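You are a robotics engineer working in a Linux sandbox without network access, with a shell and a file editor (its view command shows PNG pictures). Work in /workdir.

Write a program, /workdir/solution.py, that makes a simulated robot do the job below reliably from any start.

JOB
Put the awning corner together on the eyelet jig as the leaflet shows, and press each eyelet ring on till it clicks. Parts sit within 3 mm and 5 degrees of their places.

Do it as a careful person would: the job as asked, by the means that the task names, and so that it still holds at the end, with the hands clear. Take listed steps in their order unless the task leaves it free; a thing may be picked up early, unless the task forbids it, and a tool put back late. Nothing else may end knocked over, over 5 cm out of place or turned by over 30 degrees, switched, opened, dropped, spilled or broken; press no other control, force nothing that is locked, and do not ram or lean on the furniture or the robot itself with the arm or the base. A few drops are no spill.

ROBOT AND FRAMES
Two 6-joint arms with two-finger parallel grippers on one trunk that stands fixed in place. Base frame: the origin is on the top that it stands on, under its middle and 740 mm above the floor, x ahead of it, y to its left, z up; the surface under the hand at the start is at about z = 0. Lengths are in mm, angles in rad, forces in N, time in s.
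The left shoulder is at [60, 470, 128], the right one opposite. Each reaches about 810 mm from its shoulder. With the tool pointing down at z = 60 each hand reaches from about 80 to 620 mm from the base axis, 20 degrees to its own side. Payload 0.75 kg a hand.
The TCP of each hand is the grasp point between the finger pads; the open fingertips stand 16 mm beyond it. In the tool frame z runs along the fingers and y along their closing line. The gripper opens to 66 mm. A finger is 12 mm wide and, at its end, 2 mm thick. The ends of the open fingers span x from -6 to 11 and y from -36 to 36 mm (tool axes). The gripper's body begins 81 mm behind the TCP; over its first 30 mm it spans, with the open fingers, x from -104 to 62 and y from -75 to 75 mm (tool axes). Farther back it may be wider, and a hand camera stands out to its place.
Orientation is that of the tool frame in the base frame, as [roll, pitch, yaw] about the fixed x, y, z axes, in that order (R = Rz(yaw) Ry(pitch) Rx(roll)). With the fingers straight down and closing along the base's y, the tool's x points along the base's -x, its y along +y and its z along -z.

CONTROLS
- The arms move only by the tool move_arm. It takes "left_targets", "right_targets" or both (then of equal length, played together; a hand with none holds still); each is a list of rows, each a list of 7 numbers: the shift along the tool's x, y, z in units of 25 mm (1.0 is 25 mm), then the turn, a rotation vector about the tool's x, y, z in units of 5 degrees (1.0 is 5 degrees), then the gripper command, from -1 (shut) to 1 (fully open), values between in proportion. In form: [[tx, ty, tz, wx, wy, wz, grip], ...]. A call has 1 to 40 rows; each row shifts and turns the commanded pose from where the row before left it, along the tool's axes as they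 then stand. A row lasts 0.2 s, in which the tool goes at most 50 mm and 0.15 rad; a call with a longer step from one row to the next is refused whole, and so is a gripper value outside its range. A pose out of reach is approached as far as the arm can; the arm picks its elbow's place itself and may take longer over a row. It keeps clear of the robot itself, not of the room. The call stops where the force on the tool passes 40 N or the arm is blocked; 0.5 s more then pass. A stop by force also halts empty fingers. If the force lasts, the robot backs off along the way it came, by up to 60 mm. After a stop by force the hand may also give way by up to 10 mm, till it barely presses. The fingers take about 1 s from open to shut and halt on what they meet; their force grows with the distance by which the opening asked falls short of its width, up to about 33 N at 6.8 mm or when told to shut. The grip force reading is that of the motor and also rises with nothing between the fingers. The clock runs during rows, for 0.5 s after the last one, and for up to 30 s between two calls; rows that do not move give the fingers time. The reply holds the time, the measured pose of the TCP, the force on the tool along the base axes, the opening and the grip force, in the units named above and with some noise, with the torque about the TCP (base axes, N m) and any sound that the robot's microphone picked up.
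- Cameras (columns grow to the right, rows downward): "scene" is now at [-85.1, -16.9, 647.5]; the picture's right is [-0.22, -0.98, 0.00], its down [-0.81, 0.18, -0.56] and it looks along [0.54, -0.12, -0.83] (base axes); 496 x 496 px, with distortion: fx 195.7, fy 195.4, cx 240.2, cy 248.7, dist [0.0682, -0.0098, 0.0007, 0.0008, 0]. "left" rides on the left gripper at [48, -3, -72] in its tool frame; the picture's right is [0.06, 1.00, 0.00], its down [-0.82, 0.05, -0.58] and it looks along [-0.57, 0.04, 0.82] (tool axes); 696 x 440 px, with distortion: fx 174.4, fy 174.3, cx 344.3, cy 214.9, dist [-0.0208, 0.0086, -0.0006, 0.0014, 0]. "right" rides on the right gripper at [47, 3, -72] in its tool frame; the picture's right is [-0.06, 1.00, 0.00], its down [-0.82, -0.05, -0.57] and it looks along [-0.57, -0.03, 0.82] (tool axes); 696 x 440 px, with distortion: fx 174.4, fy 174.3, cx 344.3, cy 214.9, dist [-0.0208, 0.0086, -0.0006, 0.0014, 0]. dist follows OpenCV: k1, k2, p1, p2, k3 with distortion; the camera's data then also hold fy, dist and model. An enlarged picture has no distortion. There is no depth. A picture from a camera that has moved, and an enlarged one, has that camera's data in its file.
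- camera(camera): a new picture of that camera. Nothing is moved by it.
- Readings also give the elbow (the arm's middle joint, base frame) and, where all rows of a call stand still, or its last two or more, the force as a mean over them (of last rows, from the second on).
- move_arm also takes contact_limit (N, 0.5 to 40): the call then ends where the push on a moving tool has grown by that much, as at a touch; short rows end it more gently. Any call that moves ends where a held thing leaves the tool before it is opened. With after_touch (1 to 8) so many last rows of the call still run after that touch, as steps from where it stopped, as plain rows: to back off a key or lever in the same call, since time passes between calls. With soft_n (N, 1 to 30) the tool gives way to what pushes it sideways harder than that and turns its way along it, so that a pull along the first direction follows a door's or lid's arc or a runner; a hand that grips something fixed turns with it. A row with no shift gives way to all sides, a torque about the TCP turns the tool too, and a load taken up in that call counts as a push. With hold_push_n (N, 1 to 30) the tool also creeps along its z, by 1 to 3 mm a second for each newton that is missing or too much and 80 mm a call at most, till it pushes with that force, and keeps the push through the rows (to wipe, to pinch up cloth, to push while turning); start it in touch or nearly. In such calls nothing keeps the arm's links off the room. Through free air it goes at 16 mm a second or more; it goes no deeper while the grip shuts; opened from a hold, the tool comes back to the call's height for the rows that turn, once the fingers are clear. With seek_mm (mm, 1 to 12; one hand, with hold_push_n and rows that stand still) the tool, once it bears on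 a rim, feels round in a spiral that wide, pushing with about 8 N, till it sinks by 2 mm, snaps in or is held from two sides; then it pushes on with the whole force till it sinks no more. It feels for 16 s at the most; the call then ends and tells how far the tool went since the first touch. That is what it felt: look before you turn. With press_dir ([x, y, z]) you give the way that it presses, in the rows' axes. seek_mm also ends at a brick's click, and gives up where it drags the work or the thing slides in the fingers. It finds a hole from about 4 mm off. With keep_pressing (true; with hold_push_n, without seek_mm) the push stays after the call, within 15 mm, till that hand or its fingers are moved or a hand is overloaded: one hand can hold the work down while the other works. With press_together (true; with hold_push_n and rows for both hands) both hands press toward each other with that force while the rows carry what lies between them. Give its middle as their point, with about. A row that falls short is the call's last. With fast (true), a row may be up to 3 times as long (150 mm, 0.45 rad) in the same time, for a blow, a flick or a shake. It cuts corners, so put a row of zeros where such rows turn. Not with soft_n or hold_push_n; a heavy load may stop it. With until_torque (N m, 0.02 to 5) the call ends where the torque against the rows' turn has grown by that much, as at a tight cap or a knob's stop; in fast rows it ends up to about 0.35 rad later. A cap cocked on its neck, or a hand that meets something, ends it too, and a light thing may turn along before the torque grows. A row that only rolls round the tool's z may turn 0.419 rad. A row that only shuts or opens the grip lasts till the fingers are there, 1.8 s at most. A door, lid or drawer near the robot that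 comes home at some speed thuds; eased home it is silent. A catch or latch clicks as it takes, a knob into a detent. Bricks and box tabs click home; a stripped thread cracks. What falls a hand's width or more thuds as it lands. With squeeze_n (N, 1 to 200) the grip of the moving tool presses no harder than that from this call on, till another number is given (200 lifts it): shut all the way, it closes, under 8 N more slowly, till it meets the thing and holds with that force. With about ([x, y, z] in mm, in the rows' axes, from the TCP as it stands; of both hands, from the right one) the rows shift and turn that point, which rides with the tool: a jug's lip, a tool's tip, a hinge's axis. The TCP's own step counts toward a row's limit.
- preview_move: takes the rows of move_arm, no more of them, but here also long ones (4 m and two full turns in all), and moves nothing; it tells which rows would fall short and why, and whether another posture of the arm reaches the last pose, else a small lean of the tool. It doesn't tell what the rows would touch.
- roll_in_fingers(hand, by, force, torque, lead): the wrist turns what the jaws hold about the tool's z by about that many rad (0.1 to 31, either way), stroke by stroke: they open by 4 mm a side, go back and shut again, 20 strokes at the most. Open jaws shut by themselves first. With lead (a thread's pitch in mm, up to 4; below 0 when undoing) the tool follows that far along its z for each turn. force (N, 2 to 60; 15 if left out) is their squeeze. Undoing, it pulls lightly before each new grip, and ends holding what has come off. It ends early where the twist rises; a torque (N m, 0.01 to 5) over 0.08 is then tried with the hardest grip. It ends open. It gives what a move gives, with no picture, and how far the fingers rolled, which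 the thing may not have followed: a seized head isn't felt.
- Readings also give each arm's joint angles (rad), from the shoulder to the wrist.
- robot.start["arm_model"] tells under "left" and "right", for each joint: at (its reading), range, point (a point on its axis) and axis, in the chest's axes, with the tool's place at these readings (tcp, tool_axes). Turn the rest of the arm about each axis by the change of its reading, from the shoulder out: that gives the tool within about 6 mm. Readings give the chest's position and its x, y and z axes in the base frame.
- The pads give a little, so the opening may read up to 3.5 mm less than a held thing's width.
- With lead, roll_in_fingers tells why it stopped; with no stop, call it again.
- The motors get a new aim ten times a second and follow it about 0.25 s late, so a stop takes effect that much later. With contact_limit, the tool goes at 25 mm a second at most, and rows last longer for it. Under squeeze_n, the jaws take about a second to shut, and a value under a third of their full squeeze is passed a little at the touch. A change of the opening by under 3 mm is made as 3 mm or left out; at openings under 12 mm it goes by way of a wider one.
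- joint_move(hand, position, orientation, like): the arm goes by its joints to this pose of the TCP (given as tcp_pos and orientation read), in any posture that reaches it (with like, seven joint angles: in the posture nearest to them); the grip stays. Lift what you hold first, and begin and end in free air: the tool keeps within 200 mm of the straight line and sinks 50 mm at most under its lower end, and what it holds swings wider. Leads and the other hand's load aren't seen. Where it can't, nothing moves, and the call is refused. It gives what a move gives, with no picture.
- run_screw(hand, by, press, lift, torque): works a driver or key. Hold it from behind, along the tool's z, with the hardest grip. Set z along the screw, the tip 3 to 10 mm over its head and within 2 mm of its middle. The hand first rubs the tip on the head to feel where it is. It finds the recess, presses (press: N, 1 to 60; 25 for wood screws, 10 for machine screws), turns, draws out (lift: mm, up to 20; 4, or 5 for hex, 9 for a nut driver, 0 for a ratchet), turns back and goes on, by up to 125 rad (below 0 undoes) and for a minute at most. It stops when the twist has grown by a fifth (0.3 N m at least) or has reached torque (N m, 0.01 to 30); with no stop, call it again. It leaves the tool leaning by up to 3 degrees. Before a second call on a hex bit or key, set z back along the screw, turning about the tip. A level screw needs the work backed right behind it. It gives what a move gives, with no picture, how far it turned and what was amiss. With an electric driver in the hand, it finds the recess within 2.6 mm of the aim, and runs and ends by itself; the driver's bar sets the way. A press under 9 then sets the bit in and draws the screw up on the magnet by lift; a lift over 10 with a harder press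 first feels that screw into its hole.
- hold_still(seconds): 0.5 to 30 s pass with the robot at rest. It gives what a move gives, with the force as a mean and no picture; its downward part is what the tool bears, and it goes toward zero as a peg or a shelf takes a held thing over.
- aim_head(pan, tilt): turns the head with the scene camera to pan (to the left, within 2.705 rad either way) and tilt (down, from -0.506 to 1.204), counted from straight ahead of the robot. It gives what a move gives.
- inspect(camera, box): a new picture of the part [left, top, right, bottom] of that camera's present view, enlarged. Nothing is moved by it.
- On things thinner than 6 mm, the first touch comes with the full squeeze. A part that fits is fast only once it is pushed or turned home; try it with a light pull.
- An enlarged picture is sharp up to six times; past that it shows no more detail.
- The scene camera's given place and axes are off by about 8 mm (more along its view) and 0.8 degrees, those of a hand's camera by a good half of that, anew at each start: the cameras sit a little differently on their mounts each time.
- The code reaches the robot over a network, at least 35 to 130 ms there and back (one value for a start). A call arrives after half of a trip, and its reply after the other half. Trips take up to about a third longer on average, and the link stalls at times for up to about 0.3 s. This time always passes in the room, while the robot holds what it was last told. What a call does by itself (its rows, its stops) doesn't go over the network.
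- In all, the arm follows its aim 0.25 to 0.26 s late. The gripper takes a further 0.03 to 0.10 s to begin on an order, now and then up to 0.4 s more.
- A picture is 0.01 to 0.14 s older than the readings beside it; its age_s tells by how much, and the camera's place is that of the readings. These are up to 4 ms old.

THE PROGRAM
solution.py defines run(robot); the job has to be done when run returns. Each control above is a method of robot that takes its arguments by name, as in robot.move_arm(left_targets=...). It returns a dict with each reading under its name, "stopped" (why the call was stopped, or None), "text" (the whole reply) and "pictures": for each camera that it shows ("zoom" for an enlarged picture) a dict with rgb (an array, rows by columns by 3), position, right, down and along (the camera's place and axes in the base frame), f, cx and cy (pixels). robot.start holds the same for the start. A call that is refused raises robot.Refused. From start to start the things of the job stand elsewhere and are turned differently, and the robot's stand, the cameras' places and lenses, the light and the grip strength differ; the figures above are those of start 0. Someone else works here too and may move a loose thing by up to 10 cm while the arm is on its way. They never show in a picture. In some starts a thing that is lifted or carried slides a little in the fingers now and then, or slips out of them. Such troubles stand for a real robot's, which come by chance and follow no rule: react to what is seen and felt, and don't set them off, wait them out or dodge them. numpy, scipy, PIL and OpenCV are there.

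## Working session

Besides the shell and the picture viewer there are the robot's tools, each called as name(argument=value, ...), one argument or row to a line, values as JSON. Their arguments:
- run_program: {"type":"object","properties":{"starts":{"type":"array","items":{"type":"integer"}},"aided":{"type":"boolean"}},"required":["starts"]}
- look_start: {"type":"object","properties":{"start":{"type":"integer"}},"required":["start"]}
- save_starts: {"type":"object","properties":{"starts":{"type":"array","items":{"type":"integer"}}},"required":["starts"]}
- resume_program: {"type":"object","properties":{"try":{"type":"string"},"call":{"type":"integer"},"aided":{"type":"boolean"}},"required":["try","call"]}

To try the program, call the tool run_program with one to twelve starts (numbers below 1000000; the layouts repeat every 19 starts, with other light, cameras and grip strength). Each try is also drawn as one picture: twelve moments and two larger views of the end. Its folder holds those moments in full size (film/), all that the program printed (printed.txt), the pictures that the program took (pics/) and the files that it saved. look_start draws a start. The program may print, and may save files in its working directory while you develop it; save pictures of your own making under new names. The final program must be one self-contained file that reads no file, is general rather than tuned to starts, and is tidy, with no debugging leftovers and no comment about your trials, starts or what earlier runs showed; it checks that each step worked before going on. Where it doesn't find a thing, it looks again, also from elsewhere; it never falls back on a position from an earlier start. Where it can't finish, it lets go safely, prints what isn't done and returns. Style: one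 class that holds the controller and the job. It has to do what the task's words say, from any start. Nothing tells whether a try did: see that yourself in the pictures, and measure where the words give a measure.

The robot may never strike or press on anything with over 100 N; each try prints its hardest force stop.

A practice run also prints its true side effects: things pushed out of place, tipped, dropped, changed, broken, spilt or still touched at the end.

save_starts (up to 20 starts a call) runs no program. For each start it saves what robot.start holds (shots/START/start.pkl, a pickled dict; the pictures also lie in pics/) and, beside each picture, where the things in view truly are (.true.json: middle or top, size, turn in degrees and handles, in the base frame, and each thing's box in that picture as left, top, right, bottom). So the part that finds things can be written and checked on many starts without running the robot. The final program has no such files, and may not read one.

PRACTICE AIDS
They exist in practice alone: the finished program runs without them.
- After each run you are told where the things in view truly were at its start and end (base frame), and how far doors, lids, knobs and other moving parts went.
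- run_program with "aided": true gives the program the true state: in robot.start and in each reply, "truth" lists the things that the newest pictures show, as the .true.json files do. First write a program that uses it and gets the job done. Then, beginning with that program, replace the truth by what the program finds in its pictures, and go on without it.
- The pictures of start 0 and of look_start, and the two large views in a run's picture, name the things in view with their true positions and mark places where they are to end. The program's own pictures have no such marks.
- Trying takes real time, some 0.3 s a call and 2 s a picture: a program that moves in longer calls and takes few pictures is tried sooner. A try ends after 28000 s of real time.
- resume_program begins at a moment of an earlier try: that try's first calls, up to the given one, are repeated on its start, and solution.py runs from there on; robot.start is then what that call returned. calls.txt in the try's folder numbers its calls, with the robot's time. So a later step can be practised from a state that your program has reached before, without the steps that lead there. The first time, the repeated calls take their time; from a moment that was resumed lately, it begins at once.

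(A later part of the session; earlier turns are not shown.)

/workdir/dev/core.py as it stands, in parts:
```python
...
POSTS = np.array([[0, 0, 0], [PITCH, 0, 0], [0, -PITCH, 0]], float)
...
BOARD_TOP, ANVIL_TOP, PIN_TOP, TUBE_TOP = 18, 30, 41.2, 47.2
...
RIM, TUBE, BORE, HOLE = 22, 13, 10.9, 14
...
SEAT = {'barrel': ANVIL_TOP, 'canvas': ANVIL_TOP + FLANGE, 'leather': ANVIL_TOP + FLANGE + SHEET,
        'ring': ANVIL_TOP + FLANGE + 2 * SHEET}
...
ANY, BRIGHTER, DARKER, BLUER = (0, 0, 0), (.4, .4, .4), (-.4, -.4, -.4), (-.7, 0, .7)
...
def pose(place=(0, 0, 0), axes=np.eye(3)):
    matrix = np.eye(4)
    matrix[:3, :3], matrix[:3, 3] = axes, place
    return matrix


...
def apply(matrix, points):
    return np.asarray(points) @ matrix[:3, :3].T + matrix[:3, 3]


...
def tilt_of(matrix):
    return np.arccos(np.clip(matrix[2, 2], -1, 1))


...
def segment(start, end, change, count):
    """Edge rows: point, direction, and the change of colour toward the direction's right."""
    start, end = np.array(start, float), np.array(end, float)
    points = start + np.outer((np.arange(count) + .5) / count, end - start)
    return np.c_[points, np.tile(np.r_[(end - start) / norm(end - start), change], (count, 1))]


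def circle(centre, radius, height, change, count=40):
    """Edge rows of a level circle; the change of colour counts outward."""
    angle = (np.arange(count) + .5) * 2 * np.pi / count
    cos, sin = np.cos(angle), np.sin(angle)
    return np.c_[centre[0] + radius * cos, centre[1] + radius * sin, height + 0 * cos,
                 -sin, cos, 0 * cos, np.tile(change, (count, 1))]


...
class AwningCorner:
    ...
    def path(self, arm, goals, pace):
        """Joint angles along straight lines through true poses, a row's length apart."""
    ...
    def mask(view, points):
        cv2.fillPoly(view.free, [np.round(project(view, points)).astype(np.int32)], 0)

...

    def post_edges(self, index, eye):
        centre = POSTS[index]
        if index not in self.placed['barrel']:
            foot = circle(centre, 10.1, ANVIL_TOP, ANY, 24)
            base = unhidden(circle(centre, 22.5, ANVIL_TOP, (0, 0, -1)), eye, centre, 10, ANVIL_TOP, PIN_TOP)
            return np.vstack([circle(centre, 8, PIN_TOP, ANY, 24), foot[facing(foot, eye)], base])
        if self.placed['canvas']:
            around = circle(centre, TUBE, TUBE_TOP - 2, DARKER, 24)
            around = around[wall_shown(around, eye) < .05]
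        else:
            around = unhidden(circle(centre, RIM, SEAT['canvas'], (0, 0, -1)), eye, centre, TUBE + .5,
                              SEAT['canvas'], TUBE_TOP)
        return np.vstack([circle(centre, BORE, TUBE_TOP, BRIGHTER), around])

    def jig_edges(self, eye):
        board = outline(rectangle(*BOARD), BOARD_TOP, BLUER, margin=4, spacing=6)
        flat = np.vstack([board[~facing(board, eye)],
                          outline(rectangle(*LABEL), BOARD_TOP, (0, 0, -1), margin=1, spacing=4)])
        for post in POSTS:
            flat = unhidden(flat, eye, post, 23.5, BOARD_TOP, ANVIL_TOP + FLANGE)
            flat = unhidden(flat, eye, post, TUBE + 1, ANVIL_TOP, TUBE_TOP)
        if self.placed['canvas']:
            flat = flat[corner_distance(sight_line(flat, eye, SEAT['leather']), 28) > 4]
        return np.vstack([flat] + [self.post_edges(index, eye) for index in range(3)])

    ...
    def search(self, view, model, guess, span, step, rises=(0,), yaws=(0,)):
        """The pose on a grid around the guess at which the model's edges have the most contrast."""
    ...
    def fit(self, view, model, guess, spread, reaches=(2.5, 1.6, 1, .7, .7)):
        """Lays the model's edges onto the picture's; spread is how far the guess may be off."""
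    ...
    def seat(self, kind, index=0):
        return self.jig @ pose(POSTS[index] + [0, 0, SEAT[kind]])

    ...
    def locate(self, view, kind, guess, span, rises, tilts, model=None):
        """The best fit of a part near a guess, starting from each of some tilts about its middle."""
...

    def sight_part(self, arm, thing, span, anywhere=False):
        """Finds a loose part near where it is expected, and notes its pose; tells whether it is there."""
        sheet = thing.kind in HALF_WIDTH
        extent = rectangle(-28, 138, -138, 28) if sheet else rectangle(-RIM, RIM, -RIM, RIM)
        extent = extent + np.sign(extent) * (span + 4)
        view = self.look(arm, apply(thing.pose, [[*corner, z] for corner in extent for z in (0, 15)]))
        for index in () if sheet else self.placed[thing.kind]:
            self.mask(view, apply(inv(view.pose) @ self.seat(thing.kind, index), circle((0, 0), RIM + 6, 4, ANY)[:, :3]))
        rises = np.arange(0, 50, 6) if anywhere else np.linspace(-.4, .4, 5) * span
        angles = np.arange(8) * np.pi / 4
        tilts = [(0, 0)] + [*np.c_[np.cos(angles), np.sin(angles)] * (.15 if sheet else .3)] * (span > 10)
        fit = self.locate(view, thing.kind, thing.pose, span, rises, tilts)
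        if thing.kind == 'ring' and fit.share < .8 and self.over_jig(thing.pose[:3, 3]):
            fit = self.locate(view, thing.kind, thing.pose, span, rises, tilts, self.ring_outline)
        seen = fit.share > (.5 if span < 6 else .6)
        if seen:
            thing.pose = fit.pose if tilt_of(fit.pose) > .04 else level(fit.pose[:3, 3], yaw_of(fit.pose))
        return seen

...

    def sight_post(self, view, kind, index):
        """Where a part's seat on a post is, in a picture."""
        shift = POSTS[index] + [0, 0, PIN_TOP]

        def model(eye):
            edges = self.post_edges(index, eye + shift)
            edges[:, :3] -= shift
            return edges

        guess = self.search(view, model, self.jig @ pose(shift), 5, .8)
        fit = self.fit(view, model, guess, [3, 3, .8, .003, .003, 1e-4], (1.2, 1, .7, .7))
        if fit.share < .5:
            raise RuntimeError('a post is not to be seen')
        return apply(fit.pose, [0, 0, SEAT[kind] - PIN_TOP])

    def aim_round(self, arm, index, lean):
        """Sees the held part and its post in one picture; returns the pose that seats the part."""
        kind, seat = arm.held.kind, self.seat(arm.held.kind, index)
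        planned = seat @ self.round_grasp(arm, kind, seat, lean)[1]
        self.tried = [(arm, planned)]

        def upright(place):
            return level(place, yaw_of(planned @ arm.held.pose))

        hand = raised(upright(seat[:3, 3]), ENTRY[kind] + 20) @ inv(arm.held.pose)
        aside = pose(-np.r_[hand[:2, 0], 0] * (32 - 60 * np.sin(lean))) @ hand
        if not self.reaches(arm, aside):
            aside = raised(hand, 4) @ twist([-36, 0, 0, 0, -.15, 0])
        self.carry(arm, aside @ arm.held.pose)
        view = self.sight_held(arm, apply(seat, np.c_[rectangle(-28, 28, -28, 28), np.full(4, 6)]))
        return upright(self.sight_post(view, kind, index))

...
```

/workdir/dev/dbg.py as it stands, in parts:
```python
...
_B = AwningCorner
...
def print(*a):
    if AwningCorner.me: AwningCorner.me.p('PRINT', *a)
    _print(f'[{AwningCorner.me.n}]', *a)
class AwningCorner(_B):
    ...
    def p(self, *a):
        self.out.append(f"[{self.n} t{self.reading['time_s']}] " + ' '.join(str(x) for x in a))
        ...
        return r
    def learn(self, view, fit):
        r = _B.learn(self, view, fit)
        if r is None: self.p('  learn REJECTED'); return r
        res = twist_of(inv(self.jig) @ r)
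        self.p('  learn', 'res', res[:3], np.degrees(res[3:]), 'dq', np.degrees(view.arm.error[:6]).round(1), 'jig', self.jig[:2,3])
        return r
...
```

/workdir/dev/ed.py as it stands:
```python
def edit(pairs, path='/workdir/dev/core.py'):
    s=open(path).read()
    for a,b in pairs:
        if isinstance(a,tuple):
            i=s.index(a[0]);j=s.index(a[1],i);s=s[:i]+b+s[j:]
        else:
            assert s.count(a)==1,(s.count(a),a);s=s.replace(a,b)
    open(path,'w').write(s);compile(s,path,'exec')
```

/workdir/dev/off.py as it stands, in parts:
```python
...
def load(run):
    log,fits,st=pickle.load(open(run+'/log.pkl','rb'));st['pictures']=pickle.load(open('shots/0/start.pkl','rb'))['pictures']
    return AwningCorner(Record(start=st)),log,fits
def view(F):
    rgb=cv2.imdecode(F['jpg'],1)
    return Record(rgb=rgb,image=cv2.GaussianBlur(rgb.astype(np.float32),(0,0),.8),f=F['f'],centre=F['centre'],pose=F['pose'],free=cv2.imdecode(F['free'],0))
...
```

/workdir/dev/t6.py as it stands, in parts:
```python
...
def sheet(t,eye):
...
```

run_program(
  starts=[57,58,59,60,61,62],
)

```text
start 57: the program ran to its end; ended at 148 s after 87 calls; force stops 0; side effects: none; picture: runs/023_start57/film.png
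truly, at the start (base frame, mm): canvas corner patch middle [412.0, 246.0, 16.0], turned -100.0 degrees; leather wear strip middle [358.0, -451.0, 16.0], turned -113.0 degrees; eyelet barrel middle [187.0, 42.0, 9.0], turned -84.0 degrees; eyelet barrel middle [442.0, -221.0, 9.0], turned -40.0 degrees; eyelet barrel middle [150.0, 110.0, 9.0], turned 86.0 degrees; eyelet ring middle [315.0, -280.0, 4.0], turned 66.0 degrees; eyelet ring middle [434.0, 103.0, 4.0], turned -65.0 degrees; eyelet ring middle [155.0, -297.0, 4.0], turned 30.0 degrees; batten rest middle [413.0, 244.0, 7.0], turned -100.0 degrees; leaflet middle [611.0, -100.0, 133.0], turned -90.0 degrees
truly, at the end (base frame, mm): canvas corner patch middle [412.0, 246.0, 16.0], turned -100.0 degrees; leather wear strip middle [358.0, -451.0, 16.0], turned -113.0 degrees; eyelet barrel middle [372.0, -45.0, 39.0], turned -107.0 degrees; eyelet barrel middle [306.0, -144.0, 27.0], turned -129.0 degrees; eyelet barrel middle [262.0, -45.0, 39.0], turned 94.0 degrees; eyelet ring middle [315.0, -280.0, 4.0], turned 66.0 degrees; eyelet ring middle [434.0, 103.0, 4.0], turned -65.0 degrees; eyelet ring middle [155.0, -297.0, 4.0], turned 30.0 degrees; leaflet middle [611.0, -100.0, 133.0], turned -90.0 degrees; batten rest middle [359.0, -453.0, 7.0], turned -113.0 degrees; batten rest middle [413.0, 244.0, 7.0], turned -100.0 degrees
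[79] Setback: DROP barrel at jig [ 45. -99.  60.] yaw -91.
[85] hunt barrel
[87] ne 115, in sample
    return cv2.remap(image, pixels.astype(np.float32), None, cv2.INTER_LINEAR,
           ~~~~~~~~~^^^^^^^^^^^^^^^^^^^^^^^^^^^^^^^^^^^^^^^^^^^^^^^^^^^^^^^^^^
                     borderMode=cv2.BORDER_REPLICATE)
                     ^^^^^^^^^^^^^^^^^^^^^^^^^^^^^^^^
cv2.error: OpenCV(4.12.0) /io/opencv/modules/imgproc/src/imgwarp.cpp:1713: error: (-215:Assertion failed) dst.cols < SHRT_MAX && dst.rows < SHRT_MAX && src.cols < SHRT_MAX && src.rows < SHRT_MAX in function 'remap'


[87] cpu 10

start 58: the program ran to its end; ended at 108 s after 71 calls; force stops 0; side effects: none; picture: runs/023_start58/film.png
truly, at the start (base frame, mm): canvas corner patch middle [255.0, 259.0, 16.0], turned -92.0 degrees; leather wear strip middle [489.0, -355.0, 16.0], turned -99.0 degrees; eyelet barrel middle [460.0, -60.0, 9.0], turned 17.0 degrees; eyelet barrel middle [327.0, 96.0, 9.0], turned -59.0 degrees; eyelet barrel middle [436.0, 27.0, 9.0], turned -164.0 degrees; eyelet ring middle [114.0, -33.0, 4.0], turned 27.0 degrees; eyelet ring middle [326.0, -363.0, 4.0], turned -45.0 degrees; eyelet ring middle [388.0, -212.0, 4.0], turned -173.0 degrees; batten rest middle [491.0, -357.0, 7.0], turned -99.0 degrees; batten rest middle [256.0, 257.0, 7.0], turned -92.0 degrees; leaflet middle [607.0, 24.0, 133.0], turned -91.0 degrees
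truly, at the end (base frame, mm): canvas corner patch middle [255.0, 259.0, 16.0], turned -92.0 degrees; leather wear strip middle [489.0, -355.0, 16.0], turned -99.0 degrees; eyelet barrel middle [460.0, -60.0, 9.0], turned 17.0 degrees; eyelet barrel middle [262.0, 5.0, 39.0], turned -71.0 degrees; eyelet barrel middle [490.0, 27.0, 15.0], turned 130.0 degrees; eyelet ring middle [114.0, -33.0, 4.0], turned 27.0 degrees; eyelet ring middle [326.0, -363.0, 4.0], turned -45.0 degrees; eyelet ring middle [388.0, -212.0, 4.0], turned -173.0 degrees; leaflet middle [607.0, 24.0, 133.0], turned -91.0 degrees; batten rest middle [256.0, 257.0, 7.0], turned -92.0 degrees; batten rest middle [491.0, -357.0, 7.0], turned -99.0 degrees
[63] Setback: DROP barrel at jig [138.   4.  61.] yaw -34.
[69] hunt barrel
[71] ne 115, in sample
    return cv2.remap(image, pixels.astype(np.float32), None, cv2.INTER_LINEAR,
           ~~~~~~~~~^^^^^^^^^^^^^^^^^^^^^^^^^^^^^^^^^^^^^^^^^^^^^^^^^^^^^^^^^^
                     borderMode=cv2.BORDER_REPLICATE)
                     ^^^^^^^^^^^^^^^^^^^^^^^^^^^^^^^^
cv2.error: OpenCV(4.12.0) /io/opencv/modules/imgproc/src/imgwarp.cpp:1713: error: (-215:Assertion failed) dst.cols < SHRT_MAX && dst.rows < SHRT_MAX && src.cols < SHRT_MAX && src.rows < SHRT_MAX in function 'remap'


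[71] cpu 10

start 59: the program ran to its end; ended at 146 s after 87 calls; force stops 0; side effects: none; picture: runs/023_start59/film.png
truly, at the start (base frame, mm): canvas corner patch middle [283.0, 358.0, 16.0], turned -60.0 degrees; leather wear strip middle [308.0, -357.0, 16.0], turned -109.0 degrees; eyelet barrel middle [177.0, 143.0, 9.0], turned -128.0 degrees; eyelet barrel middle [356.0, 56.0, 9.0], turned -44.0 degrees; eyelet barrel middle [342.0, 148.0, 9.0], turned 34.0 degrees; eyelet ring middle [8.0, -112.0, 4.0], turned -72.0 degrees; eyelet ring middle [230.0, -198.0, 4.0], turned -114.0 degrees; eyelet ring middle [340.0, -168.0, 4.0], turned -42.0 degrees; leaflet middle [511.0, 0.0, 133.0], turned -90.0 degrees; batten rest middle [285.0, 358.0, 7.0], turned -60.0 degrees; batten rest middle [309.0, -358.0, 7.0], turned -109.0 degrees
truly, at the end (base frame, mm): canvas corner patch middle [283.0, 358.0, 16.0], turned -60.0 degrees; leather wear strip middle [308.0, -357.0, 16.0], turned -109.0 degrees; eyelet barrel middle [162.0, 55.0, 39.0], turned -134.0 degrees; eyelet barrel middle [291.0, 1.0, 27.0], turned -7.0 degrees; eyelet barrel middle [272.0, 55.0, 39.0], turned 139.0 degrees; eyelet ring middle [8.0, -112.0, 4.0], turned -72.0 degrees; eyelet ring middle [230.0, -198.0, 4.0], turned -114.0 degrees; eyelet ring middle [340.0, -168.0, 4.0], turned -42.0 degrees; leaflet middle [511.0, 0.0, 133.0], turned -90.0 degrees; batten rest middle [285.0, 358.0, 7.0], turned -60.0 degrees; batten rest middle [309.0, -358.0, 7.0], turned -109.0 degrees
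[79] Setback: DROP barrel at jig [129. -52.  63.] yaw 34.
[85] hunt barrel
[87] ne 115, in sample
    return cv2.remap(image, pixels.astype(np.float32), None, cv2.INTER_LINEAR,
           ~~~~~~~~~^^^^^^^^^^^^^^^^^^^^^^^^^^^^^^^^^^^^^^^^^^^^^^^^^^^^^^^^^^
                     borderMode=cv2.BORDER_REPLICATE)
                     ^^^^^^^^^^^^^^^^^^^^^^^^^^^^^^^^
cv2.error: OpenCV(4.12.0) /io/opencv/modules/imgproc/src/imgwarp.cpp:1713: error: (-215:Assertion failed) dst.cols < SHRT_MAX && dst.rows < SHRT_MAX && src.cols < SHRT_MAX && src.rows < SHRT_MAX in function 'remap'


[87] cpu 11

start 60: the program ran to its end; ended at 446 s after 278 calls; force stops 0; side effects: none; picture: runs/023_start60/film.png
truly, at the start (base frame, mm): canvas corner patch middle [372.0, 265.0, 16.0], turned -90.0 degrees; leather wear strip middle [412.0, -350.0, 16.0], turned -82.0 degrees; eyelet barrel middle [207.0, 223.0, 9.0], turned 93.0 degrees; eyelet barrel middle [177.0, 2.0, 9.0], turned -39.0 degrees; eyelet barrel middle [222.0, 95.0, 9.0], turned 86.0 degrees; eyelet ring middle [160.0, -165.0, 4.0], turned -50.0 degrees; eyelet ring middle [150.0, -258.0, 4.0], turned 118.0 degrees; eyelet ring middle [273.0, -239.0, 4.0], turned -57.0 degrees; batten rest middle [373.0, 263.0, 7.0], turned -90.0 degrees; leaflet middle [577.0, -22.0, 133.0], turned -92.0 degrees; batten rest middle [413.0, -351.0, 7.0], turned -82.0 degrees
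truly, at the end (base frame, mm): canvas corner patch middle [317.0, -52.0, 34.0], turned -90.0 degrees; leather wear strip middle [317.0, -52.0, 37.0], turned -90.0 degrees; eyelet barrel middle [372.0, 5.0, 39.0], turned 71.0 degrees; eyelet barrel middle [262.0, -106.0, 39.0], turned -60.0 degrees; eyelet barrel middle [262.0, 5.0, 39.0], turned 83.0 degrees; eyelet ring middle [160.0, -165.0, 4.0], turned -50.0 degrees; eyelet ring middle [262.0, -106.0, 43.0], turned 37.0 degrees; eyelet ring middle [273.0, -239.0, 4.0], turned -57.0 degrees; batten rest middle [413.0, -351.0, 7.0], turned -82.0 degrees; batten rest middle [373.0, 264.0, 7.0], turned -90.0 degrees; leaflet middle [577.0, -22.0, 133.0], turned -92.0 degrees
[83] Setback: DROP barrel at jig [39. 90. 61.] yaw 2.
[121] Setback: DROP canvas at jig [ 19. 135.  62.] yaw -0.
[171] Setback: DROP leather at jig [  11. -141.   64.] yaw 0.
[212] Setback: DROP ring at jig [ -23. -137.   65.] yaw -4.
[229] Setback: the ring has shifted in the fingers.
[229] set down ring [ 222. -185.    2.]
[262] press from above
[273] Setback: the ring does not click.
[276] hunt ring
[278] ne 115, in sample
    return cv2.remap(image, pixels.astype(np.float32), None, cv2.INTER_LINEAR,
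           ~~~~~~~~~^^^^^^^^^^^^^^^^^^^^^^^^^^^^^^^^^^^^^^^^^^^^^^^^^^^^^^^^^^
                     borderMode=cv2.BORDER_REPLICATE)
                     ^^^^^^^^^^^^^^^^^^^^^^^^^^^^^^^^
cv2.error: OpenCV(4.12.0) /io/opencv/modules/imgproc/src/imgwarp.cpp:1713: error: (-215:Assertion failed) dst.cols < SHRT_MAX && dst.rows < SHRT_MAX && src.cols < SHRT_MAX && src.rows < SHRT_MAX in function 'remap'


[278] cpu 33

start 61: the program ran to its end; ended at 420 s after 268 calls; force stops 0; side effects: none; picture: runs/023_start61/film.png
truly, at the start (base frame, mm): canvas corner patch middle [430.0, 387.0, 16.0], turned -83.0 degrees; leather wear strip middle [270.0, -298.0, 16.0], turned -120.0 degrees; eyelet barrel middle [304.0, 210.0, 9.0], turned -61.0 degrees; eyelet barrel middle [170.0, 168.0, 9.0], turned 23.0 degrees; eyelet barrel middle [273.0, 407.0, 9.0], turned -19.0 degrees; eyelet ring middle [432.0, -106.0, 4.0], turned -132.0 degrees; eyelet ring middle [148.0, -7.0, 4.0], turned -173.0 degrees; eyelet ring middle [179.0, -125.0, 4.0], turned 57.0 degrees; batten rest middle [432.0, 385.0, 7.0], turned -83.0 degrees; batten rest middle [270.0, -300.0, 7.0], turned -120.0 degrees
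truly, at the end (base frame, mm): canvas corner patch middle [316.0, 50.0, 34.0], turned -90.0 degrees; leather wear strip middle [316.0, 51.0, 37.0], turned -90.0 degrees; eyelet barrel middle [372.0, 105.0, 39.0], turned -64.0 degrees; eyelet barrel middle [261.0, -5.0, 39.0], turned 28.0 degrees; eyelet barrel middle [261.0, 105.0, 39.0], turned -97.0 degrees; eyelet ring middle [261.0, 105.0, 43.0], turned -63.0 degrees; eyelet ring middle [372.0, 105.0, 43.0], turned -130.0 degrees; eyelet ring middle [261.0, -5.0, 43.0], turned 87.0 degrees; batten rest middle [432.0, 385.0, 7.0], turned -82.0 degrees; batten rest middle [271.0, -300.0, 7.0], turned -120.0 degrees
[78] Setback: DROP barrel at jig [15. 91. 62.] yaw -26.
[88] Setback: the barrel is not where it was.
[128] Setback: DROP canvas at jig [-1.  2. 64.] yaw -0.
[150] Setback: DROP leather at jig [  2. -27.  66.] yaw -2.
[212] Setback: DROP ring at jig [ -59. -195.   62.] yaw -1.
[268] The awning corner is together.
[268] cpu 39

start 62: the program ran to its end; ended at 759 s after 464 calls; force stops 0; side effects: none; picture: runs/023_start62/film.png
truly, at the start (base frame, mm): canvas corner patch middle [312.0, 208.0, 16.0], turned -78.0 degrees; leather wear strip middle [334.0, -445.0, 16.0], turned -79.0 degrees; eyelet barrel middle [154.0, 56.0, 9.0], turned 40.0 degrees; eyelet barrel middle [133.0, -83.0, 9.0], turned -105.0 degrees; eyelet barrel middle [406.0, -14.0, 9.0], turned -104.0 degrees; eyelet ring middle [266.0, -269.0, 4.0], turned -170.0 degrees; eyelet ring middle [103.0, -266.0, 4.0], turned -156.0 degrees; eyelet ring middle [353.0, -264.0, 4.0], turned 140.0 degrees; batten rest middle [314.0, 207.0, 7.0], turned -78.0 degrees; leaflet middle [568.0, -120.0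, 133.0], turned -89.0 degrees; batten rest middle [336.0, -447.0, 7.0], turned -79.0 degrees
truly, at the end (base frame, mm): canvas corner patch middle [266.0, -101.0, 34.0], turned -89.0 degrees; leather wear strip middle [267.0, -99.0, 37.0], turned -89.0 degrees; eyelet barrel middle [212.0, -45.0, 39.0], turned 35.0 degrees; eyelet barrel middle [212.0, -156.0, 39.0], turned -91.0 degrees; eyelet barrel middle [321.0, -45.0, 39.0], turned 33.0 degrees; eyelet ring middle [212.0, -156.0, 43.0], turned -2.0 degrees; eyelet ring middle [212.0, -45.0, 43.0], turned -164.0 degrees; eyelet ring middle [321.0, -45.0, 43.0], turned -172.0 degrees; batten rest middle [336.0, -447.0, 7.0], turned -79.0 degrees; batten rest middle [314.0, 208.0, 7.0], turned -78.0 degrees
[51] Setback: the barrel is not where it was.
[88] Setback: DROP barrel at jig [155.  20.  62.] yaw 29.
[135] Setback: DROP canvas at jig [ 3. 44. 64.] yaw 2.
[143] Setback: the canvas is not where it was.
[148] Setback: the canvas is not where it was.
[151] hunt canvas
[196] Setback: DROP leather at jig [  3. -26.  66.] yaw 1.
[261] Setback: the leather does not go over the barrels.
[261] set down leather [214. -71.  47.]
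[323] Setback: the leather does not go over the barrels.
[323] set down leather [215. -61.  35.]
[378] Setback: DROP ring at jig [  29. -141.   65.] yaw 12.
[386] Setback: the ring is not where it was.
[464] The awning corner is together.
[464] cpu 68
```

```bash
cd /workdir; sed -n '/DROP ring/,$p' runs/023_start60/trace.txt | cut -c1-200 | grep -v "CHECK\|learn\|settle" | head -60
```

```text
[212 t339.5] PRINT Setback: DROP ring at jig [ -23. -137.   65.] yaw -4.
[218 t346.5] SURVEY [271.73   7.55] [486, -230, 212] [('ring', [281.0, -238.0, 0.0]), ('ring', [218.0, -187.0, 0.0]), ('ring', [162.0, -163.0, 0.0])]
[218 t346.5] APPROACH ring right [ 218.49 -187.38    0.  ] yaw 120 lean [0. 0.] posture [  1.07   1.03 337.9 ] crowd 0.0
[220 t352.8]  fit50 sight_part:ring share 0.81 n 81 at [ 222.36 -184.83    2.29] tilt [ 1.02 -2.9 ] yaw 0.03 d [3.88 2.54 2.29]
[222 t354.4]  fit51 sight_part:ring share 0.72 n 72 at [ 222.4  -184.69    2.11] tilt [ 1.93 -4.08] yaw 0.08 d [ 0.04  0.15 -0.18]
[227 t362.1]   took right at [ 220.88 -185.8    22.54] tilt [-2.04  3.85] F [0.1, -0.1, -3.0] gap 42.1 33.3 tips in part [ 0.02 -0.03  1.03]
[229 t364.8]  fit52 sight_held:ring share 0.45 n 36 at [266.57 -70.46  65.75] tilt [ 0.71 -1.16] yaw -24.41 d [-0.15  1.12 -0.54]
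[229 t364.8] PRINT Setback: the ring has shifted in the fingers.
[229 t364.8] PRINT set down ring [ 222. -185.    2.]
[237 t378.3] SURVEY [271.73   7.55] [486, -230, 212] [('ring', [281.0, -238.0, 0.0]), ('ring', [218.0, -187.0, 0.0]), ('ring', [162.0, -163.0, 0.0]), ('ring', [255.0, -572.0, 0.0])]
[237 t378.3] APPROACH ring right [ 218.49 -187.38    0.  ] yaw 120 lean [0. 0.] posture [  1.07   1.03 337.9 ] crowd 0.0
[239 t384.7]  fit53 sight_part:ring share 0.82 n 82 at [ 221.59 -184.5     2.22] tilt [ 1.35 -2.97] yaw 0.03 d [3.11 2.88 2.22]
[241 t386.3]  fit54 sight_part:ring share 0.74 n 74 at [ 221.6  -184.51    2.15] tilt [ 1.88 -3.79] yaw 0.07 d [ 0.01 -0.02 -0.07]
[246 t393.7]   took right at [ 222.22 -184.28   24.66] tilt [-2.16  3.82] F [0.0, 0.3, -2.0] gap 42.0 33.2 tips in part [-0.23  0.4   2.43]
[248 t397.9]  fit55 sight_held:ring share 0.57 n 46 at [302.12 -89.88  65.67] tilt [-1.39 -0.57] yaw -96.92 d [ 1.2   0.37 -0.82]
[248 t397.9]   held [ 0.23 -0.67  3.27] change [-0.51  1.15 -0.82] [ 1.36  0.67 -0.02]
[248 t397.9]  fit56 sight_post share 0.98 n 63 at [ 271.03 -102.21   41.62] tilt [-0.  0.] yaw -0.18 d [-0.35  0.24  0.42]
[251 t406.7] LOWER ring short 0.86 side [-0.41  0.08] right at [ 269.93 -102.28   45.24] tilt [-1.4  -0.61] F [1.1, 3.0, 0.7] gap 41.9 32.6
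[252 t408.3]      press right at [ 269.99 -102.28   42.27] tilt [-1.22 -0.74] F [-0.2, 0.6, 9.1] gap 41.9 32.4
[253 t409.9]      press right at [ 270.   -102.11   42.23] tilt [-1.38 -0.62] F [-0.1, -0.6, -1.5] gap 41.7 32.4
[253 t409.9]   above seat 0.0
[254 t411.5]      press right at [ 269.93 -101.97   41.95] tilt [-1.36 -0.49] F [-0.8, 0.6, 18.9] gap 41.6 31.0
[255 t413.2]      press right at [ 269.83 -101.95   40.93] tilt [-1.17 -0.31] F [-1.4, 1.7, 21.9] gap 41.6 31.0
[256 t414.8]      press right at [ 269.55 -101.73   40.34] tilt [-1.19 -0.26] F [-0.3, 2.6, 23.6] gap 41.6 31.8
[257 t416.4]      press right at [ 269.72 -101.88   39.29] tilt [-1.   -0.26] F [-0.5, 2.6, 26.4] gap 41.6 31.9
[258 t418.0]      press right at [ 269.53 -101.76   38.91] tilt [-1.02 -0.21] F [1.0, 0.4, -1.3] gap 41.6 31.5
[262 t421.9]  fit57 sight_part:ring share 0.70 n 70 at [ 271.4  -102.     40.62] tilt [2.34 1.57] yaw -96.55 d [0.38 0.21 1.71]
[262 t421.9]  fit58 sight_part:ring share 0.88 n 53 at [ 271.4  -102.03   40.64] tilt [2.5  1.13] yaw -96.56 d [0.37 0.18 1.72]
[262 t421.9] PRINT press from above
[267 t428.9]      press right at [ 271.93 -102.12   47.37] tilt [-0.85  0.27] F [-0.5, 1.6, 20.6] gap 31.5 0.0
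[268 t430.5]      press right at [ 271.94 -102.32   47.38] tilt [-0.61  0.12] F [-0.8, 2.7, 24.8] gap 31.2 0.1
[269 t432.1]      press right at [ 271.87 -102.31   47.31] tilt [-0.39  0.01] F [-0.3, 2.8, 29.8] gap 31.3 0.1
[270 t433.7]      press right at [ 271.89 -102.32   47.39] tilt [-0.29  0.05] F [-0.4, 1.9, 30.2] gap 31.3 0.1
[271 t435.4]      press right at [ 271.92 -102.38   47.34] tilt [-0.13 -0.01] F [0.2, 3.9, 37.5] gap 31.3 0.1
[272 t437.0]      press right at [ 271.51 -102.18   47.04] tilt [-0.14 -0.02] F [0.3, 0.6, 0.6] gap 31.6 0.1
[273 t438.6] PRINT Setback: the ring does not click.
[276 t441.6] SURVEY [271.73   7.55] [486, -230, 212] [('ring', [281.0, -238.0, 0.0]), ('ring', [164.0, -163.0, 0.0])]
[276 t441.6] PRINT hunt ring
[278 t445.7] Traceback (most recent call last):
  File "solution.py", line 1476, in run
    else: j.run()
          ~~~~~^^
  File "solution.py", line 1347, in run
    self.work()
    ~~~~~~~~~^^
  File "solution.py", line 1338, in work
    self.advance()
    ~~~~~~~~~~~~^^
  File "solution.py", line 1460, in advance
    self.checkpoint(); return _B.advance(self)
                              ~~~~~~~~~~^^^^^^
  File "solution.py", line 1321, in advance
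    self.hunt(kind)
    ~~~~~~~~~^^^^^^
  File "solution.py", line 1425, in hunt
    print('hunt', kind); _B.hunt(self, kind); self.p('HUNTED', self.listing())
                         ~~~~~~~^^^^^^^^^^^^
  File "solution.py", line 908, in hunt
    if self.sight_part(arm, thing, 75, anywhere=True) and not self.note_seated(thing):
       ~~~~~~~~~~~~~~~^^^^^^^^^^^^^^^^^^^^^^^^^^^^^^^
```

```bash
cd /workdir; cat dev/sheet.py; R=runs/023_start60; ls $R/pics | grep png | tail -14 | tr '\n' ' '; python3 dev/sheet.py 3 520 $R/fit048.jpg $R/fit051.jpg $R/fit052.jpg $R/fit055.jpg $R/fit057.jpg $R/fit045.jpg
```

```text
import sys,cv2,numpy as np
def sheet(ims,cols,out,w=None,labels=None):
    H=max(i.shape[0] for i in ims);W=max(i.shape[1] for i in ims)
    ims=[cv2.copyMakeBorder(i,0,H-i.shape[0],0,W-i.shape[1],0) for i in ims]
    if w: ims=[cv2.resize(i,(w,int(H*w/W)),interpolation=cv2.INTER_AREA) for i in ims]
    if labels:
        for i,l in zip(ims,labels): cv2.putText(i,str(l),(4,16),0,0.5,(0,0,255),1)
    while len(ims)%cols: ims.append(ims[0]*0)
    cv2.imwrite(out,np.vstack([np.hstack(ims[k:k+cols]) for k in range(0,len(ims),cols)]))
if __name__=='__main__':
    f=sys.argv[3:]; sheet([cv2.imread(x) for x in f],int(sys.argv[1]),'dev/a.png',int(sys.argv[2]),[x.split('/')[-1] for x in f])
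253_zoom.png 254_zoom.png 256_zoom.png 258_zoom.png 266_zoom.png 273_zoom.png 274_zoom.png 277_zoom.png 279_zoom.png 286_zoom.png 301_zoom.png 315_zoom.png 316_zoom.png 318_zoom.png 
```

View /workdir/dev/a.png

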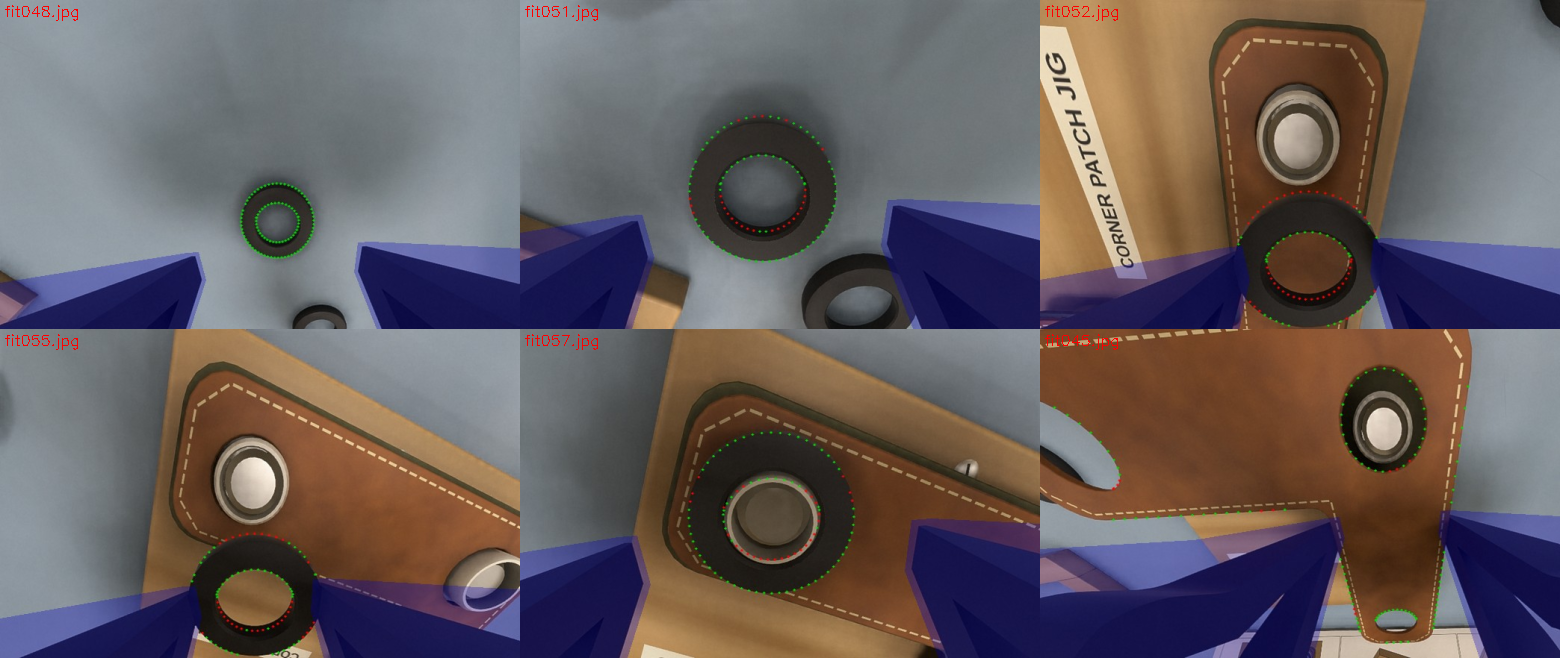

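```bash
cd /workdir; cat > /tmp/e.py <<'EOF'
import sys; sys.path.insert(0,'/workdir/dev')
from ed import edit
edit([
(("def sample(image, pixels):", "def segment("), '''def sample(image, pixels):
    blocks = np.array_split(pixels.astype(np.float32), 1 + len(pixels) // 30000)
    return np.concatenate([cv2.remap(image, block, None, cv2.INTER_LINEAR, borderMode=cv2.BORDER_REPLICATE)
                           for block in blocks])


'''),
("np.clip(span / 16, 1, 2.5)", "np.clip(span / 16, 1, 3.5)"),
("rises = np.arange(0, 50, 6) if anywhere", "rises = np.arange(0, 50, 8) if anywhere"),
])
EOF
python3 /tmp/e.py; cat dev/off.py
```

```text
import pickle, numpy as np, sys, cv2
sys.path.insert(0,'/workdir/dev')
from core import *
np.set_printoptions(precision=2, suppress=True, linewidth=220)
def load(run):
    log,fits,st=pickle.load(open(run+'/log.pkl','rb'));st['pictures']=pickle.load(open('shots/0/start.pkl','rb'))['pictures']
    return AwningCorner(Record(start=st)),log,fits
def view(F):
    rgb=cv2.imdecode(F['jpg'],1)
    return Record(rgb=rgb,image=cv2.GaussianBlur(rgb.astype(np.float32),(0,0),.8),f=F['f'],centre=F['centre'],pose=F['pose'],free=cv2.imdecode(F['free'],0))
def overlay(J,v,model,P,name,base=None):
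    im=(v.rgb if base is None else np.uint8(np.clip(base,0,255)))[...,::-1].copy()
    e,px,nn,sc=J.visible(v,model,P)
    off,st=J.nearest_edges(v,e,px,nn,max(2.5,.7*np.median(sc)))
    for q,o,s in zip(px,off,st):
        cv2.circle(im,tuple(np.round(q*16).astype(int).tolist()),16,(0,220,0) if abs(o)<.35*max(2.5,.7*np.median(sc)) and s>.015 else (0,0,255),-1,cv2.LINE_AA,4)
    cv2.imwrite(name,im)
def show(r): return f'share {r.share:.2f} n {r.count} at {r.pose[:3,3]} tilt {np.degrees(r.pose[:2,2])} yaw {np.degrees(yaw_of(r.pose)):.2f} sd {np.sqrt(np.diag(r.covariance))[:3]}'
```

```bash
cd /workdir; cat > dev/o3.py <<'EOF'
import glob;from off import *
out=[]
for run in sorted(glob.glob('runs/022_*'))[:8]:
    J,log,fits=load(run)
    for F in fits:
        if F['who']=='sight_jig' and not F['placed']['barrel']:
            v=view(F);J.jig=F['fit'];J.placed=F['placed']
            for i in range(3):
                r=J.locate(v,'barrel',J.seat('barrel',i),10,np.arange(-12,13,4),[(0,0),(.3,0),(-.3,0),(0,.3),(0,-.3)])
                out.append((round(r.share,2),r.count,(inv(J.seat('barrel',i))@r.pose)[:3,3].round(1),round(np.degrees(tilt_of(r.pose))),run[-2:],F['nf']))
out.sort(key=lambda x:-x[0]);print(len(out))
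for o in out[:8]+out[len(out)//2:][:1]:print(o)
EOF
PYTHONPATH=dev python3 dev/o3.py
```

```text
Traceback (most recent call last):
  File "/workdir/dev/o3.py", line 1, in <module>
    import glob;from off import *
                ^^^^^^^^^^^^^^^^^
  File "/workdir/dev/off.py", line 1, in <module>
    import pickle, numpy as np, sys, cv2
ModuleNotFoundError: No module named 'cv2'
```

```bash
cd /workdir; echo $PYTHONPATH; python3 dev/o3.py
```

```text
144
(np.float64(0.88), np.int64(88), array([ 0.8, -0.2, -4.9]), 12, '62', 2)
(np.float64(0.86), np.int64(86), array([-1.6, -0.2,  1.1]), 13, '61', 2)
(np.float64(0.81), np.int64(81), array([-0.9, -0.1, -1.5]), 11, '60', 2)
(np.float64(0.8), np.int64(80), array([-0.9, -0.2, -1.3]), 8, '58', 2)
(np.float64(0.79), np.int64(79), array([-0.2, -0.6, -4.5]), 8, '52', 2)
(np.float64(0.78), np.int64(78), array([-0.1,  0.3,  0.7]), 9, '57', 2)
(np.float64(0.78), np.int64(69), array([ 1.6,  2.7, -8. ]), 16, '60', 6)
(np.float64(0.78), np.int64(43), array([-6.8, -8.2, 11.9]), 10, '63', 6)
(np.float64(0.67), np.int64(67), array([-1.4, -2.7, -9.8]), 13, '61', 8)
```

```bash
cd /workdir; R=runs/022_start62; grep -n "fit" $R/trace.txt | sed -n 2,26p | cut -c1-90 | awk '{print $3,$4,$6}' | tr '\n' ';'; python3 - <<'EOF'
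import sys;sys.path.insert(0,'dev')
from off import *;from sheet import sheet
ims=[]
for run,nfs in (('runs/022_start62',(2,18,19)),('runs/022_start60',(6,13,18))):
    J,log,fits=load(run)
    ims+=[view(F).rgb[...,::-1].copy() for F in fits if F['nf'] in nfs]
sheet(ims,3,'dev/a.png',560)
EOF
```

```text
fit2 sight_jig 0.99;fit3 sight_jig 0.97;fit4 sight_jig 0.95;fit5 calibrate_camera 0.97;fit6 sight_jig 0.99;fit7 sight_jig 0.87;fit8 sight_jig 1.00;fit9 sight_part:barrel 1.00;fit10 sight_part:barrel 1.00;fit11 sight_part:barrel 1.00;fit12 sight_part:barrel 1.00;fit13 sight_held:barrel 0.81;fit14 sight_post 0.89;fit15 sight_part:barrel 0.96;fit16 sight_part:barrel 1.00;fit17 sight_part:barrel 1.00;fit18 sight_held:barrel 0.85;fit19 sight_post 0.95;fit20 sight_part:barrel 0.90;fit21 sight_part:barrel 1.00;fit22 sight_part:barrel 0.99;fit23 sight_held:barrel 0.82;fit24 sight_post 0.92;fit25 sight_part:barrel 0.80;fit26 sight_jig 0.92;
```

View /workdir/dev/a.png

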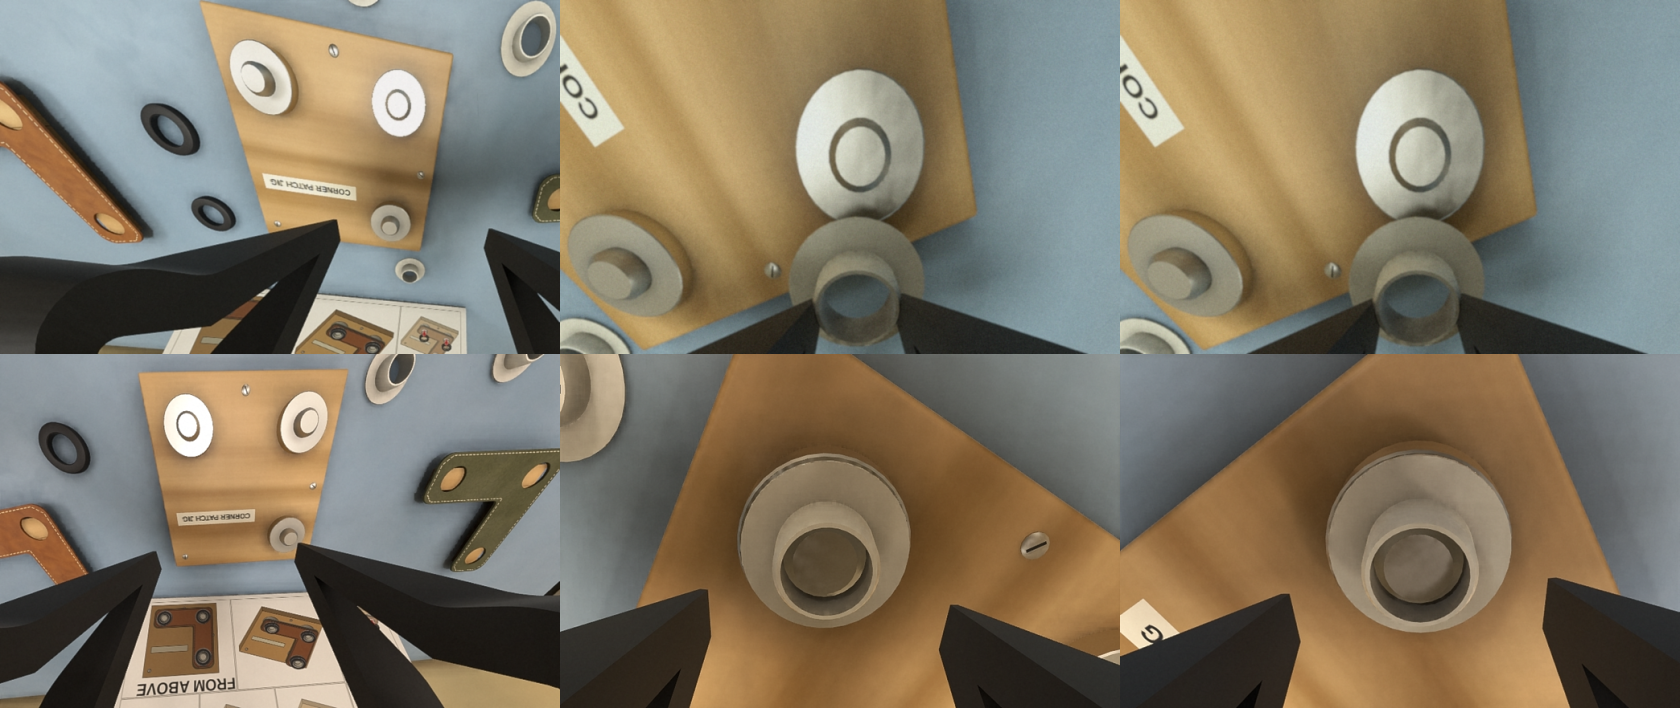

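```bash
cd /workdir; cat > dev/o4.py <<'EOF'
import glob;from off import *
def share(J,v,index,barrel):
    shift = POSTS[index] + [0, 0, PIN_TOP]
    J.placed={'barrel':{index} if barrel else set(),'canvas':set()}
    def model(eye):
        edges = J.post_edges(index, eye + shift); edges[:, :3] -= shift
        return edges
    guess = J.search(v, model, J.jig @ pose(shift), 5, .8)
    return J.fit(v, model, guess, [3, 3, .8, .003, .003, 1e-4], (1.2, 1, .7, .7))
out={0:[],1:[]}
for run in sorted(glob.glob('runs/022_*')+glob.glob('runs/020_*')):
    J,log,fits=load(run);first=[F['nf'] for F in fits if F['who']=='sight_jig'][:6]
    for F in fits:
        if F['placed']['canvas']: break
        if F['who']=='sight_jig' and F['nf'] not in (first[0],first[3]):
            v=view(F);J.jig=F['jig'];todo=[(i,int(i in F['placed']['barrel'])) for i in range(3)]
        elif F['who']=='sight_part:barrel' and F['guess'][2,3]>25:
            v=view(F);J.jig=F['jig'];todo=[(int(np.argmin(norm(apply(J.jig,POSTS)[:,:2]-F['guess'][:2,3],axis=1))),1)]
        else: continue
        for i,t in todo:
            a,b=share(J,v,i,0),share(J,v,i,1)
            if max(a.count,b.count)>25: out[t].append((round(b.share-a.share,2),round(a.share,2),round(b.share,2),int(a.count),int(b.count),F['who'][6:9],run[-2:],F['nf'],i))
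for t in out:
    o=sorted(out[t],reverse=not t);print('barrel' if t else 'bare',len(o),'median',o[len(o)//2][0])
    for x in o[:8]: print('  ',*x)
    print('   diff percentiles',np.percentile([x[0] for x in o],[5,25,75,95]))
EOF
python3 dev/o4.py
```

```text
bare 192 median -0.42
   -0.16 0.86 0.7 64 56 jig 57 3 0
   -0.18 0.48 0.3 36 21 jig 62 7 1
   -0.19 0.91 0.72 51 38 jig 67 3 1
   -0.23 0.93 0.7 50 37 jig 49 3 1
   -0.23 0.83 0.6 62 48 jig 52 4 1
   -0.24 0.92 0.68 69 54 jig 41 4 1
   -0.24 0.62 0.39 46 27 jig 52 7 1
   -0.25 0.81 0.56 61 45 jig 49 4 1
   diff percentiles [-0.51 -0.48 -0.38 -0.26]
barrel 155 median 0.36
   -0.16 0.98 0.82 63 66 jig 49 24 0
   -0.12 0.94 0.81 60 65 jig 55 34 0
   -0.11 0.98 0.88 63 70 jig 54 24 0
   -0.11 1.0 0.89 64 71 jig 39 24 0
   -0.11 1.0 0.89 64 71 jig 62 26 0
   -0.1 0.95 0.85 61 68 jig 52 24 0
   -0.1 0.98 0.89 63 71 jig 61 24 0
   -0.09 1.0 0.91 64 73 jig 63 24 0
   diff percentiles [-0.08  0.21  0.42  0.51]
```

```bash
cd /workdir; cat > /tmp/e.py <<'EOF'
import sys; sys.path.insert(0,'/workdir/dev')
from ed import edit
edit([
("""    def post_edges(self, index, eye):
        centre = POSTS[index]
        if index not in self.placed['barrel']:
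""","""    def post_edges(self, centre, eye, with_barrel):
        if not with_barrel:
"""),
("np.vstack([flat] + [self.post_edges(index, eye) for index in range(3)])", "np.vstack([flat] + [self.post_edges(post, eye, index in self.placed['barrel'])\n                                   for index, post in enumerate(POSTS)])"),
(("    def sight_post(self, view, kind, index):", "    def aim_round("), ""),
("    def sight_part(self, arm, thing, span, anywhere=False):", '''    def fit_post(self, view, index, with_barrel):
        """The fit of a post, in a frame at the top of its pin."""
        def model(eye):
            edges = self.post_edges(np.zeros(3), eye + [0, 0, PIN_TOP], with_barrel)
            edges[:, 2] -= PIN_TOP
            return edges

        guess = self.search(view, model, self.jig @ pose(POSTS[index] + [0, 0, PIN_TOP]), 5, .8)
        return self.fit(view, model, guess, [3, 3, .8, .003, .003, 1e-4], (1.2, 1, .7, .7))

    def is_bare(self, view, index):
        """Whether a post has no barrel on it; the two look much alike."""
        return 2 * self.fit_post(view, index, True).share - self.fit_post(view, index, False).share < .6

    def sight_part(self, arm, thing, span, anywhere=False):'''),
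(("        for index in () if sheet else self.placed[thing.kind]:", "        rises = "), '''        for index in () if sheet else range(3):
            if index in self.placed[thing.kind] or thing.kind == 'barrel' and self.is_bare(view, index):
                cover = apply(self.seat(thing.kind, index), circle((0, 0), RIM + 5, 4, ANY)[:, :3])
                self.mask(view, apply(inv(view.pose), cover))
'''),
("        return upright(self.sight_post(view, kind, index))", '''        post = self.fit_post(view, index, with_barrel=kind == 'ring')
        if post.share < .45:
            raise RuntimeError('a post is not to be seen')
        return upright(apply(post.pose, [0, 0, SEAT[kind] - PIN_TOP]))'''),
])
edit([("    def learn(self, view, fit):", """    def is_bare(self, view, index):
        self.mute = 1
        a, b = self.fit_post(view, index, False), self.fit_post(view, index, True); r = _B.is_bare(self, view, index); self.mute = 0
        if b.share > .6 or not r: self.p('  bare?', index, r, f'{a.share:.2f} {b.share:.2f} n {b.count} score {2*b.share-a.share:.2f}')
        return r
    def learn(self, view, fit):""")], '/workdir/dev/dbg.py')
EOF
python3 /tmp/e.py; cat > dev/o5.py <<'EOF'
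import glob;from off import *
out=[]
angles = np.arange(8) * np.pi / 4; tilts = [(0, 0)] + [*np.c_[np.cos(angles), np.sin(angles)] * .3]
for run in sorted(glob.glob('runs/022_*'))[:8]:
    J,log,fits=load(run)
    for F in fits:
        if F['who']=='sight_part:leather' and F['guess'][2,3]>25:
            v=view(F);J.jig=F['jig'];J.placed=F['placed']
            for i in range(3):
              for m in (None,J.ring_outline):
                r=J.locate(v,'ring',J.seat('ring',i),16,np.arange(-12,13,6),tilts[:5],m)
                out.append((round(r.share,2),int(r.count),(inv(J.seat('ring',i))@r.pose)[:3,3].round(1),round(np.degrees(tilt_of(r.pose))),run[-2:],F['nf'],m is None))
out.sort(key=lambda x:-x[0]);print(len(out))
for o in out[:8]+out[len(out)//2:][:1]:print(*o)
EOF
python3 dev/o5.py
```

```text
48
0.65 39 [ 6.2 -0.9 -4.5] 10 57 35 False
0.63 38 [ 5.8  0.8 -4.5] 7 63 37 False
0.62 37 [-10.2   1.   11. ] 18 60 35 False
0.62 62 [ 5.4  0.8 -4.9] 5 63 37 True
0.6 36 [-4.8 -1.1  7.6] 15 59 35 False
0.58 35 [-4.9  2.8  8.3] 17 58 35 False
0.57 34 [-6.2  5.5 -8.2] 15 61 35 False
0.55 33 [-7.4 -4.1  8.6] 15 62 37 False
0.42 42 [-0.3 -0.3  4.1] 9 57 35 True
```

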